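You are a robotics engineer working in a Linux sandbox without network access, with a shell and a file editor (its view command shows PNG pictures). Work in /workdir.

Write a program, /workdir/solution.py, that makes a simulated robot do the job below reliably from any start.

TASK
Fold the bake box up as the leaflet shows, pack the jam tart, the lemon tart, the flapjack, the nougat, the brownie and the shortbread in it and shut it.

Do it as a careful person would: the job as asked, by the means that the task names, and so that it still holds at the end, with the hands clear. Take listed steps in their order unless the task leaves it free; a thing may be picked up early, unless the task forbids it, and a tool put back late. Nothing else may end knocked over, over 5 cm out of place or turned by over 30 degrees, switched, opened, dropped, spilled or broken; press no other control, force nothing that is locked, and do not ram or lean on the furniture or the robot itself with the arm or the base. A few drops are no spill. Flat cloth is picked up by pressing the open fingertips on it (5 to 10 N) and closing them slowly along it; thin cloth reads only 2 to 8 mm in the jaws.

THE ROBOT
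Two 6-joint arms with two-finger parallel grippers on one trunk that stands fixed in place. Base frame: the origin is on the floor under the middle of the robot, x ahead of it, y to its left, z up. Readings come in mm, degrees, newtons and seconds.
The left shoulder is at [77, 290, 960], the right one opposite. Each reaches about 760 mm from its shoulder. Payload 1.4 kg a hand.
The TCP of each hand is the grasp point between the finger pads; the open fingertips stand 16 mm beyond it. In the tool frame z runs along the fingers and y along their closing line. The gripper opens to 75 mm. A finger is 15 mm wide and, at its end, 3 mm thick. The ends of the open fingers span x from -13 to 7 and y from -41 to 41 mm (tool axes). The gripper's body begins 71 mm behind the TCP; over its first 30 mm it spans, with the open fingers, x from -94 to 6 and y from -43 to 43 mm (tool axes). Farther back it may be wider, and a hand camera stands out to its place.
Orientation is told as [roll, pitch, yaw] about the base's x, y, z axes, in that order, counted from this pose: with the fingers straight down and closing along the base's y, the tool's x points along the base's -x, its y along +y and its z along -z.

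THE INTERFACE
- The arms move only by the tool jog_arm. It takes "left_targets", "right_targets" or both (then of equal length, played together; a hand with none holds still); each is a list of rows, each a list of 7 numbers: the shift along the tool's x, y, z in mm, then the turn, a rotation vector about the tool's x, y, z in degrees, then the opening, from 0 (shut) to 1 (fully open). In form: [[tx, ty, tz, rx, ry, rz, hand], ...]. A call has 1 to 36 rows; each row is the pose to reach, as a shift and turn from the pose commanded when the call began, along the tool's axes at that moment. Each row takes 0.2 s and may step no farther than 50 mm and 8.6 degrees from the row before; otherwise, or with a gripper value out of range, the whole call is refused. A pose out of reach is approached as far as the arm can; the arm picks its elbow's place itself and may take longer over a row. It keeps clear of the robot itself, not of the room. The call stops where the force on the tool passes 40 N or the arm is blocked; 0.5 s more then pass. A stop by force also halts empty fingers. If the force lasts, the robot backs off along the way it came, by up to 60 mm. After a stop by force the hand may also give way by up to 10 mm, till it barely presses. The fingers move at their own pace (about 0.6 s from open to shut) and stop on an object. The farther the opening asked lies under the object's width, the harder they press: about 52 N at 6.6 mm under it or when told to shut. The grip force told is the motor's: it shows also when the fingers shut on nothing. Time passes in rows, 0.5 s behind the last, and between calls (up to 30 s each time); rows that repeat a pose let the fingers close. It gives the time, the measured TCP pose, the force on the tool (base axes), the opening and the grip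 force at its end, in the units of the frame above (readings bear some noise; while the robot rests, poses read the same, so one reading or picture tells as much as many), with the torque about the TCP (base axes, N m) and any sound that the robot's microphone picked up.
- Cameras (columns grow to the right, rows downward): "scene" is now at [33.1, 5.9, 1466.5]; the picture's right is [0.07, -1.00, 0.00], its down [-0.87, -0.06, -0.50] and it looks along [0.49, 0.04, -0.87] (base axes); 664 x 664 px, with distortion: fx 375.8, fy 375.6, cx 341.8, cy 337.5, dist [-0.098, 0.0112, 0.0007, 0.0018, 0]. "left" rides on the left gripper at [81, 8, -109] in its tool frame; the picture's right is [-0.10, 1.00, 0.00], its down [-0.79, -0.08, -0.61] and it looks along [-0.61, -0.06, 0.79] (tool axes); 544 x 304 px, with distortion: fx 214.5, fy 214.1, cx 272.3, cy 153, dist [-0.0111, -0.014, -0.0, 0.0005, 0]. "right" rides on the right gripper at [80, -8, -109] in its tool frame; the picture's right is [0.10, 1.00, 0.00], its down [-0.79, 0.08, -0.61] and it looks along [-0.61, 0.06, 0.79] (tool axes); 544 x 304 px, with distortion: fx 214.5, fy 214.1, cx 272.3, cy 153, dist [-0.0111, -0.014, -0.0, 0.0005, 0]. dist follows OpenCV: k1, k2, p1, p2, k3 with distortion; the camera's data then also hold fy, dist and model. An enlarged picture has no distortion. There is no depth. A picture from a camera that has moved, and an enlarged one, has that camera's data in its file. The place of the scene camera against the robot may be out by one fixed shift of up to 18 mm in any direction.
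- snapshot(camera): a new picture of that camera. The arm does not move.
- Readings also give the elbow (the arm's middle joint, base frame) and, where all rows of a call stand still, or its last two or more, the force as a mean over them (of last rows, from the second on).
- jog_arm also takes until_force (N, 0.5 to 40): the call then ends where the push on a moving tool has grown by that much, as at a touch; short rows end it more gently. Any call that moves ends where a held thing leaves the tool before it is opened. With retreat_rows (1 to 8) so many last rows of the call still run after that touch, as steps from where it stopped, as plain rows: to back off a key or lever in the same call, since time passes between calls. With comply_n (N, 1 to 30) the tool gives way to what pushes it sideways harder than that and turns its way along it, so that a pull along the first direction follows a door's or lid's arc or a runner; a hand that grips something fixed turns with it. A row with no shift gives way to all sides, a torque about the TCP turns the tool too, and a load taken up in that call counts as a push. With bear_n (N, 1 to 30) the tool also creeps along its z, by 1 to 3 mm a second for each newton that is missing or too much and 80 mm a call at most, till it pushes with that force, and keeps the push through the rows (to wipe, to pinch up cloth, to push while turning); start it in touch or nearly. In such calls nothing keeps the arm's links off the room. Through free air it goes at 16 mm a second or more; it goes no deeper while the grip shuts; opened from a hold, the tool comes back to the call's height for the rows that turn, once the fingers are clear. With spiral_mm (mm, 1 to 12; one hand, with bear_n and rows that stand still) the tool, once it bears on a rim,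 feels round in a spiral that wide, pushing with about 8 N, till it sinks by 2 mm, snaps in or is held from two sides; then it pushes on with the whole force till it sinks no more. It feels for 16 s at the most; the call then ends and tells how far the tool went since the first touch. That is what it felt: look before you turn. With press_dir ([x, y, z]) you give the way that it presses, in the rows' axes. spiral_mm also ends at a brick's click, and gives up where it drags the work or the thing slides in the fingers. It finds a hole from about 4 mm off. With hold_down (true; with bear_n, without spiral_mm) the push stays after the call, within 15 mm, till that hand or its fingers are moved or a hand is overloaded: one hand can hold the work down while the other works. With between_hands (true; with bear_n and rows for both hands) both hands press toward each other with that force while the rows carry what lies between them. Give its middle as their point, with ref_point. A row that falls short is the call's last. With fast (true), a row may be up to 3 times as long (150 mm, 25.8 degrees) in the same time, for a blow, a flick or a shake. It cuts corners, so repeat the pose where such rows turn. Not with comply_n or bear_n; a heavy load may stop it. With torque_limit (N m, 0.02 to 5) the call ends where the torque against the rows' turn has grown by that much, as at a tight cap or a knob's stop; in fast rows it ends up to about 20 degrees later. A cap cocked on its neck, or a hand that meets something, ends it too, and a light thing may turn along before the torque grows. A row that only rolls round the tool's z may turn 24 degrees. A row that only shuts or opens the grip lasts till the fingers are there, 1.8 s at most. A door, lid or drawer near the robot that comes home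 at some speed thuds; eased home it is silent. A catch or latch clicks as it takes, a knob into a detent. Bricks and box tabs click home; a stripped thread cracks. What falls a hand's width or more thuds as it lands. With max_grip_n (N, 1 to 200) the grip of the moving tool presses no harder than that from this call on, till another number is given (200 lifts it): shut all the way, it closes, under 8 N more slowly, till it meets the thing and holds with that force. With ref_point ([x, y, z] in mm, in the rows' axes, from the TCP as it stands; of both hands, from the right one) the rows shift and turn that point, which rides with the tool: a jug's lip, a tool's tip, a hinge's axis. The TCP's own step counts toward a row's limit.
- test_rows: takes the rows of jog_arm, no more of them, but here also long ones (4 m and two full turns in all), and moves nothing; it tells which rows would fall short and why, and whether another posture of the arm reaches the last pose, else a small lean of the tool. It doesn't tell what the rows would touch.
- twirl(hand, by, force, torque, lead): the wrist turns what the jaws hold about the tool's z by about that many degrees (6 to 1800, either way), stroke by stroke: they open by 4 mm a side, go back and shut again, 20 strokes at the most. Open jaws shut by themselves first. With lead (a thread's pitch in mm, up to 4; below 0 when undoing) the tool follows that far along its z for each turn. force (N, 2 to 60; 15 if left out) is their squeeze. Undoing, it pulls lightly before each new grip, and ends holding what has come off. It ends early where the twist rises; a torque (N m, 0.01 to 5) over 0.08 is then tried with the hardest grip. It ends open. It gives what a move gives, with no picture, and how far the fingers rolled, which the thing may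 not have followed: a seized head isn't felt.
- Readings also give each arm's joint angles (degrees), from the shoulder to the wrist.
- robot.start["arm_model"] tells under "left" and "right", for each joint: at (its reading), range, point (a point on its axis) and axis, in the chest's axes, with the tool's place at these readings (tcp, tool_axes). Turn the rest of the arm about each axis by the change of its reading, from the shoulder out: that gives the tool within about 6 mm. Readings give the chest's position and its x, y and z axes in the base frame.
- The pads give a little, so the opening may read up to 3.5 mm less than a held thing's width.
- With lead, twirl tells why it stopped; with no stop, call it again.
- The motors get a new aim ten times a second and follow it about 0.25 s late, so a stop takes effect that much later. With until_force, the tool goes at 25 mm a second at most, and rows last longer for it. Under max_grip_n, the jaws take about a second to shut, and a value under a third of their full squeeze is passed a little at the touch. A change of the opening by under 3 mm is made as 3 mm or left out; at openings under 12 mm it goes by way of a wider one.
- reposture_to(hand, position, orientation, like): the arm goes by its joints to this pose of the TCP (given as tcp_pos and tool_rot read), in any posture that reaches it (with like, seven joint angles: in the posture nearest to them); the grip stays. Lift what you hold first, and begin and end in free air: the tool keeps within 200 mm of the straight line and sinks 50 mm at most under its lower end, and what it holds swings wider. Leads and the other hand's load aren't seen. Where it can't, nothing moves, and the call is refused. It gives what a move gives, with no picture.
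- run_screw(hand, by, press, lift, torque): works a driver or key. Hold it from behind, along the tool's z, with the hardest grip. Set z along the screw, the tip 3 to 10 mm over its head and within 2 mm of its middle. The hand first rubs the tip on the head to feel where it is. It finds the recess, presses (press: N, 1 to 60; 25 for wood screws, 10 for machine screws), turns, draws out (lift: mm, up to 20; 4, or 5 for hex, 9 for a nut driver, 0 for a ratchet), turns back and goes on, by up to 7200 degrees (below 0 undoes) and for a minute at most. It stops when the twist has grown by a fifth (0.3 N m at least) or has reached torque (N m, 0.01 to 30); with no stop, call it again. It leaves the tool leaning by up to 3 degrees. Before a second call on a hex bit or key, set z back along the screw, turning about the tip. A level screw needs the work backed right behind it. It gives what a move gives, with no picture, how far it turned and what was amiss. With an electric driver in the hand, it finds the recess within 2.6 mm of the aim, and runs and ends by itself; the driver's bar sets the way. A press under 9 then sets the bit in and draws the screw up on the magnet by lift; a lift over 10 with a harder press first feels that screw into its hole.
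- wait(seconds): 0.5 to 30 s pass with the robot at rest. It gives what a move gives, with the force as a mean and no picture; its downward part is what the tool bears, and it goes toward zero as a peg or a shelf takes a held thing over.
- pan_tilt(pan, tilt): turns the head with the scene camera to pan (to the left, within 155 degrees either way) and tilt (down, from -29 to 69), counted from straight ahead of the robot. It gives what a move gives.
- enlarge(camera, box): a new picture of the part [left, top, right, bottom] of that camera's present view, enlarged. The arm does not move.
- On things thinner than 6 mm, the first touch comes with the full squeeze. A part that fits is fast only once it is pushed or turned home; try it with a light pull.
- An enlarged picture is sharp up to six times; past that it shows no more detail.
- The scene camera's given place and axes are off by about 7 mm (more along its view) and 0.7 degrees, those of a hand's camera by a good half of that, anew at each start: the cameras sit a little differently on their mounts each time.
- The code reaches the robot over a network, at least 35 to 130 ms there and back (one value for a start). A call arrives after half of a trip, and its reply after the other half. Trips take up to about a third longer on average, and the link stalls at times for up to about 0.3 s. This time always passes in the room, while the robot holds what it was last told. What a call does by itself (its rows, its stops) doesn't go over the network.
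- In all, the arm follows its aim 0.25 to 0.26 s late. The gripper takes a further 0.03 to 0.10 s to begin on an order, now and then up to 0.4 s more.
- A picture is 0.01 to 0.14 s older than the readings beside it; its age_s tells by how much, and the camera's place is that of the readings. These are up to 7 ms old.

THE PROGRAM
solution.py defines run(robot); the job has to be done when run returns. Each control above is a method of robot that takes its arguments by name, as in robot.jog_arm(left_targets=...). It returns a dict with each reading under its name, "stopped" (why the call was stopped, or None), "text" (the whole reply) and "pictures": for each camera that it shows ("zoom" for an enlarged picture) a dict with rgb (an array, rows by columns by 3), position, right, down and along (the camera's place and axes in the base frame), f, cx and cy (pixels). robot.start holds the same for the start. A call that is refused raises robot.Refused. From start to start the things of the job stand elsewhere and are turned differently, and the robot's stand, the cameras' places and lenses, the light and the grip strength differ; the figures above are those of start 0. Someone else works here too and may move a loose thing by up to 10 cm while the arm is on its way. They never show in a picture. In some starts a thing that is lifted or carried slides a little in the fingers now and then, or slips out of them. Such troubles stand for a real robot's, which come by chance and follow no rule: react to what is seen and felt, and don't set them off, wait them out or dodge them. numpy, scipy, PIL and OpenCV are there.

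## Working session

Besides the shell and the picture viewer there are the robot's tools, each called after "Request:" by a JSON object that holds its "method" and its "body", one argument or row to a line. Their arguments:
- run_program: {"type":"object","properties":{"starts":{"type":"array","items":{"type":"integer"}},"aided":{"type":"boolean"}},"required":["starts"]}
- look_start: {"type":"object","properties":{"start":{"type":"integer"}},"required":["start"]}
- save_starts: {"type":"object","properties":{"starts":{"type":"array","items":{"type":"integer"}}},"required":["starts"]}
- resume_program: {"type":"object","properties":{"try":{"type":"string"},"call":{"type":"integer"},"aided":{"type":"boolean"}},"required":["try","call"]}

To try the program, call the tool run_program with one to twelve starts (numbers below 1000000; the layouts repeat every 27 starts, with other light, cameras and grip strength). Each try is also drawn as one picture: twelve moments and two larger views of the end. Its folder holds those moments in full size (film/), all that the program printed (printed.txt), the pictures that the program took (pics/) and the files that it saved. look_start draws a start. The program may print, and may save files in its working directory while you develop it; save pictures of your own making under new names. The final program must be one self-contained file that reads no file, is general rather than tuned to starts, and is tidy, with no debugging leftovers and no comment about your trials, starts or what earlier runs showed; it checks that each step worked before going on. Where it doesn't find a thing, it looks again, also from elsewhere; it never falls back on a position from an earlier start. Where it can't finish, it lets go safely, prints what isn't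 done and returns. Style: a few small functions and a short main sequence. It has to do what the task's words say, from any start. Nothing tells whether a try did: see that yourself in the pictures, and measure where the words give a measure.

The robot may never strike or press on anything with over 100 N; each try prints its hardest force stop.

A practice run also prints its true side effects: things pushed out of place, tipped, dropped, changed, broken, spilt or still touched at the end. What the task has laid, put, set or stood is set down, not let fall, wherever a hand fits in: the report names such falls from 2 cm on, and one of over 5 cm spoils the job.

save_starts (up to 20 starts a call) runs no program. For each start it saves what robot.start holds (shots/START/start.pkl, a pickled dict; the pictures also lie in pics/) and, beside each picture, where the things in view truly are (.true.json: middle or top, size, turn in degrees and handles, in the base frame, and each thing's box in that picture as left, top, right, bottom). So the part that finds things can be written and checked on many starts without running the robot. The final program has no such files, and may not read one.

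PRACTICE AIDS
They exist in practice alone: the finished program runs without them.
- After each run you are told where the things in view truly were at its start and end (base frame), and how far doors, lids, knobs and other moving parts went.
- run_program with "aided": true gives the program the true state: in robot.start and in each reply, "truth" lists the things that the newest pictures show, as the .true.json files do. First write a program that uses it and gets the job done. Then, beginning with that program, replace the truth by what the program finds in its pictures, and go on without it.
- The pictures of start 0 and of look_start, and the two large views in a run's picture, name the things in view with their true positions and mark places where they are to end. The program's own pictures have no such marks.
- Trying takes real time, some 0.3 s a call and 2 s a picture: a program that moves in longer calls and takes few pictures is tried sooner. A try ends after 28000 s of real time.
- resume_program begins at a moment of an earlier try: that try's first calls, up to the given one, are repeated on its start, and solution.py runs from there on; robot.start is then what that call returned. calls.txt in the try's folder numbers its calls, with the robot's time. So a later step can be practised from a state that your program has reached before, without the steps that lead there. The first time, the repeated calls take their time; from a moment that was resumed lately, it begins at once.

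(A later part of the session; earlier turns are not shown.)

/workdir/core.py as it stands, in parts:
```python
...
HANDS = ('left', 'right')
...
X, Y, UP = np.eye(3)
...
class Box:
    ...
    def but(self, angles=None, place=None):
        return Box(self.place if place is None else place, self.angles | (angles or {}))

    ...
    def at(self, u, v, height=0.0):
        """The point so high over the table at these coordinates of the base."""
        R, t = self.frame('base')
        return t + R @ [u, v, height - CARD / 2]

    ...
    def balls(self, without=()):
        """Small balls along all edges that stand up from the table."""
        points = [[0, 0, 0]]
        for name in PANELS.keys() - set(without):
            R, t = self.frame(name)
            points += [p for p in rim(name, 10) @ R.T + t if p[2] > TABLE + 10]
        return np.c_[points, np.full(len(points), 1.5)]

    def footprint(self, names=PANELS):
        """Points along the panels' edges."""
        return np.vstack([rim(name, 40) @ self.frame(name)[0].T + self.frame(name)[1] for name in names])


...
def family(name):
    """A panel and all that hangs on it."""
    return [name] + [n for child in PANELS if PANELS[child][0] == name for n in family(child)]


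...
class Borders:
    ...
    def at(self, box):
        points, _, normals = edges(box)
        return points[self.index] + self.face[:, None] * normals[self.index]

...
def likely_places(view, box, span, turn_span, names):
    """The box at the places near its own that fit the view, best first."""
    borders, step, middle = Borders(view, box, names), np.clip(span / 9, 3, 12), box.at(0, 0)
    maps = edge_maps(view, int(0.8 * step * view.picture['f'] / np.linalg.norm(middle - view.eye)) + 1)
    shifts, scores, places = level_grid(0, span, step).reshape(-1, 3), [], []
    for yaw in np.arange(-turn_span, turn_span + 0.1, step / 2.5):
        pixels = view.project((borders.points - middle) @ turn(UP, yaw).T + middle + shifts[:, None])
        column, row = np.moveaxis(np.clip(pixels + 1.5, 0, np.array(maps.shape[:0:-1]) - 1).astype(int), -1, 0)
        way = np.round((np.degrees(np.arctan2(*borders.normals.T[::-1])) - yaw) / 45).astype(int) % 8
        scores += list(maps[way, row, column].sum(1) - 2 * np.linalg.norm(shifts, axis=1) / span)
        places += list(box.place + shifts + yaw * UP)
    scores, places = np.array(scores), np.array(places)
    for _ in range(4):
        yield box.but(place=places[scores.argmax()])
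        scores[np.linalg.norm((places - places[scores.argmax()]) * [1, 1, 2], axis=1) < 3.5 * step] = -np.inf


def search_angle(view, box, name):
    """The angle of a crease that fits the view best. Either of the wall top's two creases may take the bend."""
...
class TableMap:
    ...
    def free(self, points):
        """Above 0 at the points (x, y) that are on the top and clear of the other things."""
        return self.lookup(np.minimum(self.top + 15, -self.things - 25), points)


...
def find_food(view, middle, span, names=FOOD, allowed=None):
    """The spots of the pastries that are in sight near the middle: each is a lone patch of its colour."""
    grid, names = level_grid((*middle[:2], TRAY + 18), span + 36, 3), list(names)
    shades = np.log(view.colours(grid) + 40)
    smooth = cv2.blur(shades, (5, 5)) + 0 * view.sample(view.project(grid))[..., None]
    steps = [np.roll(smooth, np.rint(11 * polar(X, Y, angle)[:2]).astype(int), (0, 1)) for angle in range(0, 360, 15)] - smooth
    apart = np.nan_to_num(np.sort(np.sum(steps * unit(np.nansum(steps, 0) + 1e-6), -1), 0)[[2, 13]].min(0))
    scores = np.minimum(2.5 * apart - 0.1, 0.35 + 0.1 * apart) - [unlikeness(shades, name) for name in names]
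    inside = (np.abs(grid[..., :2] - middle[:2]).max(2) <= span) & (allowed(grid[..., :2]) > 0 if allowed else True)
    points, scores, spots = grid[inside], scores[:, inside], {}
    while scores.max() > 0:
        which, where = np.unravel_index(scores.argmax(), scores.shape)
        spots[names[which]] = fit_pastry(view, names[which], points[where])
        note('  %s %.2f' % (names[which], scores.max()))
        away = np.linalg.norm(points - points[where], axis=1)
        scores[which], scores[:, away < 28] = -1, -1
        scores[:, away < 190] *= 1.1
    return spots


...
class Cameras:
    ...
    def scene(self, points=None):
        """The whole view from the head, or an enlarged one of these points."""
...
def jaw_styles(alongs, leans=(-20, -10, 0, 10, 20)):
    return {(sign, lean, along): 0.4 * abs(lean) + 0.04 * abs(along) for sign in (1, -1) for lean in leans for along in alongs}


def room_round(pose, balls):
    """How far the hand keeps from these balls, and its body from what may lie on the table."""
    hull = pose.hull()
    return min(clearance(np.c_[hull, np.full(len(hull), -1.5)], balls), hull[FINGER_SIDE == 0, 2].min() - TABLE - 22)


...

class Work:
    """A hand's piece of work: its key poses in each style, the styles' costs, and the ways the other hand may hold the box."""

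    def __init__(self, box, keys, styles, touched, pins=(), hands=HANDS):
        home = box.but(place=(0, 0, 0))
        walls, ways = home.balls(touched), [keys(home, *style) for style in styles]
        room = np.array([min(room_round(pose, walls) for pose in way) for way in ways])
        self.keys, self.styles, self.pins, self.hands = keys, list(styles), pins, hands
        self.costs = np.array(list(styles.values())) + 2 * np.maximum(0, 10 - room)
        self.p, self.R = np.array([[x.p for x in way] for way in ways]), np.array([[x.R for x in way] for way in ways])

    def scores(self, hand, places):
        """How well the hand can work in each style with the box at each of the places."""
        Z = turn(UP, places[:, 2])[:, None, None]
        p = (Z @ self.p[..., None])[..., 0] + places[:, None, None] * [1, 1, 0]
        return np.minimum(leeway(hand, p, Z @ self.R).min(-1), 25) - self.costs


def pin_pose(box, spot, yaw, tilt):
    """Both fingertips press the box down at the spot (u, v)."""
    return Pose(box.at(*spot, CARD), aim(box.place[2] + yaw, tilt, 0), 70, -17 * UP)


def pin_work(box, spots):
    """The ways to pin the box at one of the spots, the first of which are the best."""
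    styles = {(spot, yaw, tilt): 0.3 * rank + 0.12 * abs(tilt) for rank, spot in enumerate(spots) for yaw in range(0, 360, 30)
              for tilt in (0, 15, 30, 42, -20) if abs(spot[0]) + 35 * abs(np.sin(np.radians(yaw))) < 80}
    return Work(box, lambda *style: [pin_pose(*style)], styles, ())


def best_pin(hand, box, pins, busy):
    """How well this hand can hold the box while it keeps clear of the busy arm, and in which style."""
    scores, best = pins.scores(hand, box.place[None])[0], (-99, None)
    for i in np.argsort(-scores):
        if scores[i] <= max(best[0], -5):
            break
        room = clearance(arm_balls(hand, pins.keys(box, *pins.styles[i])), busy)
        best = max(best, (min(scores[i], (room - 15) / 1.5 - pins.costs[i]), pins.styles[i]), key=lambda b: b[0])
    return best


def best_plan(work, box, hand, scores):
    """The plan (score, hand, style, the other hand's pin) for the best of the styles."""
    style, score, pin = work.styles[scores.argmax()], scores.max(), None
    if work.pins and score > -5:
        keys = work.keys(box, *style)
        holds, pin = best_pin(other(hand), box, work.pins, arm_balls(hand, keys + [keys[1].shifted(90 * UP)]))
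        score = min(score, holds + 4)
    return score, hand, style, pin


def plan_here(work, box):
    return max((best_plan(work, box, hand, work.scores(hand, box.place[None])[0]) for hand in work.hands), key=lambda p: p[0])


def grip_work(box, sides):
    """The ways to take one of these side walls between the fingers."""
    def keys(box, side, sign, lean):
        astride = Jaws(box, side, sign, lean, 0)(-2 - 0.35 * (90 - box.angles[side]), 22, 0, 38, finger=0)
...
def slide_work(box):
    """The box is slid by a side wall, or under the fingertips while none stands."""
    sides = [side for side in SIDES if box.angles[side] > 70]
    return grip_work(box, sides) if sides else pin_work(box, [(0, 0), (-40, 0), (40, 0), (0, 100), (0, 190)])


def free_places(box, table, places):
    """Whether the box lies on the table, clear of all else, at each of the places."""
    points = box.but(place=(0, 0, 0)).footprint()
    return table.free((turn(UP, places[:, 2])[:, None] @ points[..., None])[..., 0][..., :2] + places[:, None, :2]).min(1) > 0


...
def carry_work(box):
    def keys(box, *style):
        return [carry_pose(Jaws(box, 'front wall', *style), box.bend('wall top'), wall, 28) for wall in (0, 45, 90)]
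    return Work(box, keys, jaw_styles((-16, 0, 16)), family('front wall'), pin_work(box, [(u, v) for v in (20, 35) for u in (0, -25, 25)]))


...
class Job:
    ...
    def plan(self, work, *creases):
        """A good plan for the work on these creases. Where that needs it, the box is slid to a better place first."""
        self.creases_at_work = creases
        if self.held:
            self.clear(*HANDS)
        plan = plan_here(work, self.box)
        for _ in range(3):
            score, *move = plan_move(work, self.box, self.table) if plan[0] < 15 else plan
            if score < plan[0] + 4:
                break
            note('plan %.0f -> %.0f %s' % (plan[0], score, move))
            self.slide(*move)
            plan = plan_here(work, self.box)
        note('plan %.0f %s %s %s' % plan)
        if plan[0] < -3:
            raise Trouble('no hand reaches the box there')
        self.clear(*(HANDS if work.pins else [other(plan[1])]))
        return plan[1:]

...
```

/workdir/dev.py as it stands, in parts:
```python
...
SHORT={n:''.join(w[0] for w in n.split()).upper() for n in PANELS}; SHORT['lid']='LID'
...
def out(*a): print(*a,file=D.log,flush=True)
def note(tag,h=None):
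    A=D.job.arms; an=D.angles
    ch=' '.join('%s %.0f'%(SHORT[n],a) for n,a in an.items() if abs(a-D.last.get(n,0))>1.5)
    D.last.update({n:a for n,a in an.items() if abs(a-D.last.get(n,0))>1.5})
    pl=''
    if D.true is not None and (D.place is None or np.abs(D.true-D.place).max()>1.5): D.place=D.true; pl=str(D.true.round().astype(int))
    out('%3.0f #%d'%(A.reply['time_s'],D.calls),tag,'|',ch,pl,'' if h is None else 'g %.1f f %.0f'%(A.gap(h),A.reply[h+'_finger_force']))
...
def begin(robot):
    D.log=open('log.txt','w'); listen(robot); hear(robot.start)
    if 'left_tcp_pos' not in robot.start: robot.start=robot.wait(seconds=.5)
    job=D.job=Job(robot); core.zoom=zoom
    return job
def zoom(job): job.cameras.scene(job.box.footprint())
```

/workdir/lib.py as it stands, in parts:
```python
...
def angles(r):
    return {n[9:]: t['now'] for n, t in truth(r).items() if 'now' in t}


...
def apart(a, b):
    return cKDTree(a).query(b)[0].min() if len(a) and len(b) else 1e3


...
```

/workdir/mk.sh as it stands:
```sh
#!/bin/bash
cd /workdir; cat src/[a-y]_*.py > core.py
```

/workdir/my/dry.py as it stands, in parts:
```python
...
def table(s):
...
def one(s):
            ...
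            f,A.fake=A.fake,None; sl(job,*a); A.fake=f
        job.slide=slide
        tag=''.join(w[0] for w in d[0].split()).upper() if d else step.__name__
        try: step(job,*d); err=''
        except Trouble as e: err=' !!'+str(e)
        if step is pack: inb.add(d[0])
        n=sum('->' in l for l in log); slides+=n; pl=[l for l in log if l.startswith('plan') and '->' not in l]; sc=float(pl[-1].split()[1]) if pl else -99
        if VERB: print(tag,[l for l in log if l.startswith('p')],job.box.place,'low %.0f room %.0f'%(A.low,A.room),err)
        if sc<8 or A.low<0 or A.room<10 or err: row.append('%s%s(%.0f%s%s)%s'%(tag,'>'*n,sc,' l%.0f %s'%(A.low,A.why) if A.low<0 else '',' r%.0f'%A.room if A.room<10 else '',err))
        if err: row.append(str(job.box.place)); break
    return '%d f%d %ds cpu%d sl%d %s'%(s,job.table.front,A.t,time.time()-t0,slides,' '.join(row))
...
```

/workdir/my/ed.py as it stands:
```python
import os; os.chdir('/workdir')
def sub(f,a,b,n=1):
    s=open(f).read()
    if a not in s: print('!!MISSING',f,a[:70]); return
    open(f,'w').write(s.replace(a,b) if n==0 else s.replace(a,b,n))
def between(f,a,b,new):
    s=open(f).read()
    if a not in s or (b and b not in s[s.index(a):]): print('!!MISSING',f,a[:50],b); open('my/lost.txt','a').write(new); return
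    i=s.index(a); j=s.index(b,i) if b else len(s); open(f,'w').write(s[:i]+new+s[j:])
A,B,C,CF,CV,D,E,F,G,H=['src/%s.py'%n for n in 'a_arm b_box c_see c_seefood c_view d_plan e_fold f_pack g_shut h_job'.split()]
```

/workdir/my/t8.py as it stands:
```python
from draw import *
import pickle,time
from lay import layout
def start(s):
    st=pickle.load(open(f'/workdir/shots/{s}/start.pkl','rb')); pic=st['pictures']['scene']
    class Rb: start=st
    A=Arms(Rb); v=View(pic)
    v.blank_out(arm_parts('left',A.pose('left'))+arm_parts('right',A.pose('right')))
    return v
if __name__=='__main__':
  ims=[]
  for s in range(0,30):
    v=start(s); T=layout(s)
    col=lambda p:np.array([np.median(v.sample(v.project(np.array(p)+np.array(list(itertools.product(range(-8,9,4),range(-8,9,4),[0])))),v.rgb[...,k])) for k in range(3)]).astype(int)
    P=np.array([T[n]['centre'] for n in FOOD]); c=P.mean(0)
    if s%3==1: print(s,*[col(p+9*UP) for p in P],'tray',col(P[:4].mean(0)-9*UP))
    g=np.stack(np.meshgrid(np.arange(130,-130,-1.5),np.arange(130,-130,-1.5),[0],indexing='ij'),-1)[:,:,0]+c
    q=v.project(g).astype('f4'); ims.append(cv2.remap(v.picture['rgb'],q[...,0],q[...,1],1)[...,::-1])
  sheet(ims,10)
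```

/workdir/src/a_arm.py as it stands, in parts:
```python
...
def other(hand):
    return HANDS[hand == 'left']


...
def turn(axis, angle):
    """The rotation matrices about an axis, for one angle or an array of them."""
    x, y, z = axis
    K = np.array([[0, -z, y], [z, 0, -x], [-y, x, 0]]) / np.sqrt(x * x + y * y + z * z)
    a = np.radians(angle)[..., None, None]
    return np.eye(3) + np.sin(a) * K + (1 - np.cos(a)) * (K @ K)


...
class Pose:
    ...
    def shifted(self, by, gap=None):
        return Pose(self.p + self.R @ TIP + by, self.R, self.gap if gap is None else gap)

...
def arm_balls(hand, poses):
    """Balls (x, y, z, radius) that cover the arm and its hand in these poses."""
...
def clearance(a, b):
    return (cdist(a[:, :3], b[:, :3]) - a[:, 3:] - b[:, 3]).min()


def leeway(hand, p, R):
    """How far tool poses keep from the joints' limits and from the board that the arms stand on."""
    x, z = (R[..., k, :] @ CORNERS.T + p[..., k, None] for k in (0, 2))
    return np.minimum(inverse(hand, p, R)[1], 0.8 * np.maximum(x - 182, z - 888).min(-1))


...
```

```bash
cd /workdir && PYTHONPATH=my python3 - <<'E'
from ed import *
between(D,"class Work:","def pin_pose",'''BULK = np.array([[-44, 0, -166, 60], [-44, 0, -86, 62], [88, 0, -118, 28], [-15, 0, -15, 35]])


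class Work:
    """A hand's piece of work: its key poses in each style, the styles' costs, and the other hand's work that helps with it."""

    def __init__(self, box, keys, styles, touched, helper=None, hands=HANDS):
        home = box.but(place=(0, 0, 0))
        walls, ways = home.balls(touched), [keys(home, *style) for style in styles]
        room = np.array([min(room_round(pose, walls) for pose in way) for way in ways])
        self.keys, self.styles, self.helper, self.hands = keys, list(styles), helper, hands
        self.costs = np.array(list(styles.values())) + 2 * np.maximum(0, 10 - room)
        self.p, self.R = np.array([[x.p for x in way] for way in ways]), np.array([[x.R for x in way] for way in ways])
        self.bulk = np.array([[[*(x.p + x.R @ ball[:3]), ball[3]] for x in way for ball in BULK] for way in ways])
        if helper:
            self.apart = np.array([[clearance(mine, theirs) for theirs in helper.bulk] for mine in self.bulk])

    def scores(self, hand, places):
        """How well the hand can work in each style with the box at each of the places, leaving room for the other hand."""
        Z = turn(UP, places[:, 2])[:, None, None]
        p = (Z @ self.p[..., None])[..., 0] + places[:, None, None] * [1, 1, 0]
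        scores = np.minimum(leeway(hand, p, Z @ self.R).min(-1), 25) - self.costs
        if self.helper:
            pairs = np.minimum(self.helper.scores(other(hand), places)[:, None], (self.apart - 15) / 1.5 - self.helper.costs)
            scores = np.minimum(scores, pairs.max(2) + 4) + 0.01 * scores
        return scores


''')
between(D,"def best_pin","def plan_here",'''def best_plan(work, box, hand, scores):
    """The plan (score, hand, style, the other hand's style) for the best of the styles, with the arms clear of each other."""
    style, helper = work.styles[scores.argmax()], work.helper
    if not helper:
        return scores.max(), hand, style, None
    keys, helps, best = work.keys(box, *style), helper.scores(other(hand), box.place[None])[0], (-99, None)
    busy = arm_balls(hand, keys + [keys[1].shifted(90 * UP)])
    helps = np.minimum(helps, work.apart[scores.argmax()] / 1.5 - helper.costs)
    for i in np.argsort(-helps):
        if helps[i] <= max(best[0], -8):
            break
        room = clearance(arm_balls(other(hand), helper.keys(box, *helper.styles[i])), busy)
        best = max(best, (min(helps[i], (room - 15) / 1.5 - helper.costs[i]), helper.styles[i]), key=lambda b: b[0])
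    return min(scores.max(), best[0] + 4), hand, style, best[1]


''')
between(D,"def free_places",None,'''def room_at(box, table, places):
    """Above 0 at the places where the box lies on the table, clear of all else."""
    points = box.but(place=(0, 0, 0)).footprint()
    return table.free((points @ turn(UP, -places[:, 2]))[..., :2] + places[:, None, :2]).min(1)


def slides(box, table):
    """The places that one or two straight slides lead to, cheapest first: (cost, place, (place, hand, style) of the first slide)."""
    size, step, grips = np.array([17, 21, 37]), np.array([20, 20, 10]), slide_work(box)
    start = np.clip(np.rint((box.place - [250, 10, box.place[2] - 180]) / step), 0, size - 1)
    cells = np.array(list(np.ndindex(*size)))
    places = box.place + (cells - start) * step
    room = room_at(box, table, places)
    holds = np.full((len(places), 2, len(grips.styles)), -99, 'f4')
    for part in np.array_split(np.nonzero(room > min(0, room_at(box, table, box.place[None])[0] - 4))[0], 20):
        holds[part] = np.stack([grips.scores(hand, places[part]) for hand in HANDS], 1)
    ends = np.nonzero((room > 0) & (holds.max((1, 2)) > 3))[0]

    def from_cell(cell):
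        line = np.rint(np.linspace(cell, cells[ends], 9)).astype(int)
        worst = holds.reshape(*size, -1)[tuple(np.moveaxis(line, -1, 0))].min(0)
        shift = (cells[ends] - cell) * step
        cost = 1 + 0.012 * np.hypot(*shift[:, :2].T) + 0.02 * np.abs(shift[:, 2]) + np.maximum(0, 14 - worst.max(1))
        return np.where(worst.max(1) > 3, cost, np.inf), worst.argmax(1)
    direct, grip = from_cell(start)
    costs, first = direct.copy(), np.arange(len(ends))
    for hub in np.random.default_rng(0).permutation(np.nonzero(direct < 12)[0])[:2400 // holds[0].size]:
        total = direct[hub] + from_cell(cells[ends[hub]])[0]
        first[total < costs], costs = hub, np.minimum(costs, total)
    costs += 0.015 * np.hypot(*(places[ends, :2] - [380, 160]).T) + 0.03 * np.abs((places[ends, 2] + 195) % 360 - 180)
    hand, style = np.divmod(grip[first], len(grips.styles))
    return [(costs[i], places[ends[i]], (places[ends[first[i]]], HANDS[hand[i]], grips.styles[style[i]]))
            for i in np.argsort(costs) if costs[i] < np.inf]


def plan_move(work, box, table):
    """The work's score at the best place that the box can be slid to, and the first slide on the way there."""
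    options, tried, best = slides(box, table), [], (-999, -999, None)
    for batch in (options[i:i + 200] for i in range(0, len(options), 200)):
        costs, places = (np.array([option[k] for option in batch]) for k in (0, 1))
        if 25 - work.costs.min() - costs[0] < best[0] + 2:
            break
        for hand in work.hands:
            scores = work.scores(hand, places)
            hopes = scores.max(1) - costs
            for i in np.argsort(-hopes):
                if hopes[i] > max(best[0] + 1, -25) and not any(hand == h and np.abs(places[i] - p).sum() < 35 for h, p in tried):
                    tried.append((hand, places[i]))
                    score = best_plan(work, box.but(place=places[i]), hand, scores[i])[0]
                    best = max(best, (score - costs[i], score, batch[i][2]), key=lambda b: b[0])
    return best[1:]
''')
sub(H,"work.pins","work.helper",0)
between(H,"        for _ in range(3):\n            score, *move","            self.slide","""        for _ in range(4):
            score, move = plan_move(work, self.box, self.table) if plan[0] < 14 else (plan[0], None)
            if score < max(plan[0] + 4, -3):
                break
            note('plan %.0f -> %.0f %s' % (plan[0], score, move))
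""")
sub(D,"[(0, 0), (-40, 0), (40, 0), (0, 100), (0, 190)]","[(0, 0), (-40, 0), (0, 160)]")
sub('my/dry.py',"if A.low<0 else","if A.low<-5 else"); sub('my/dry.py',"A.low<0 or","A.low<-5 or")
E
./mk.sh; cd my; time python3 dry.py 19 20 22 24 25 3 6 21 | cut -c1-300
```

```text
19 f248 741s cpu52 sl7 raise_front>>(-1) shut(18 l-7 j3=95z193)
20 f220 254s cpu30 sl4 raise_front(-67) !!no hand reaches the box there [427. 298.  -7.]
22 f168 768s cpu55 sl8 raise_front>(7) raise_back(17 l-14 j3=102z142)
24 f104 773s cpu49 sl10 raise_back(17 l-13 j3=101z143)
25 f180 780s cpu49 sl11 raise_front>(6) raise_back>(24 l-8 j3=96z143) shut(17 l-5 j3=93z192)
3 f224 783s cpu56 sl9 raise_front>>(6) raise_back(20 l-15 j3=103z143)
6 f288 814s cpu58 sl11 raise_back(15 l-10 j2=14z64)
21 f132 777s cpu50 sl9 raise_front(7) raise_back>(24 l-10 j3=98z143)
real	3m29.759s
user	6m21.267s
sys	0m17.135s
```

```bash
cd /workdir && PYTHONPATH=my python3 - <<'E'
from ed import *
sub(E,"""    return Work(box, keys, jaw_styles((-16, 0, 16)), family('front wall'), pin_work(box, [(u, v) for v in (20, 35) for u in (0, -25, 25)]))
""","""    pins = pin_work(box, [(u, v) for v in (20, 48) for u in (0, -35, 35)])
    return Work(box, keys, jaw_styles((-50, -20, 0, 20, 50), range(-36, 37, 12)), family('front wall'), pins)
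""")
sub('dev.py',"def zoom(job): job.cameras.scene(job.box.footprint())","def zoom(job,tag=''): job.cameras.scene(np.vstack([job.box.at(u,v,h) for u in(-130,130) for v in(-140,140) for h in(0,150)])); note('  '+tag)")
sub('dev.py',"    D.n+=1\n","""    if kind=='food':
        note('  food%d '%D.n+' '.join('%s%s'%(n[:2],np.r_[s[:2]-D.food[n][:2],0 if 'tart' in n else (s[3]-D.food[n][3]+90)%180-90].round().astype(int) if n in D.food else s.astype(int)) for n,s in args[1].items()))
    D.n+=1
""")
sub(CF,"        note('  %s %.2f' % (names[which], scores.max()))\n","")
E
./mk.sh; cat > solution.py <<'E'
import sys; sys.path.insert(0,'/workdir')
import dev
def run(robot): dev.run(robot)
E
cat >> dev.py <<'E'
def run(robot):
    job=begin(robot); core.Job=lambda r:job
    import traceback
    try: core.run(robot)
    except Exception: out(traceback.format_exc()); raise
    note('END %s'%{SHORT[n]:round(a) for n,a in D.angles.items()})
E
cd my; time python3 dry.py 19 20 22 25 | cut -c1-300
```

```text
19 f248 754s cpu61 sl8 shut(18 l-7 j3=95z193)
20 f220 773s cpu49 sl9 raise_front>(2) roll_front>>(6 l-10 j2=14z24) raise_back(19 l-17 j3=105z143)
22 f168 766s cpu46 sl8 raise_back(17 l-14 j3=102z142)
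25 f180 768s cpu49 sl10 raise_back>(24 l-8 j3=96z143) shut(17 l-5 j3=93z192)
real	1m51.554s
user	3m13.329s
sys	0m10.922s
```

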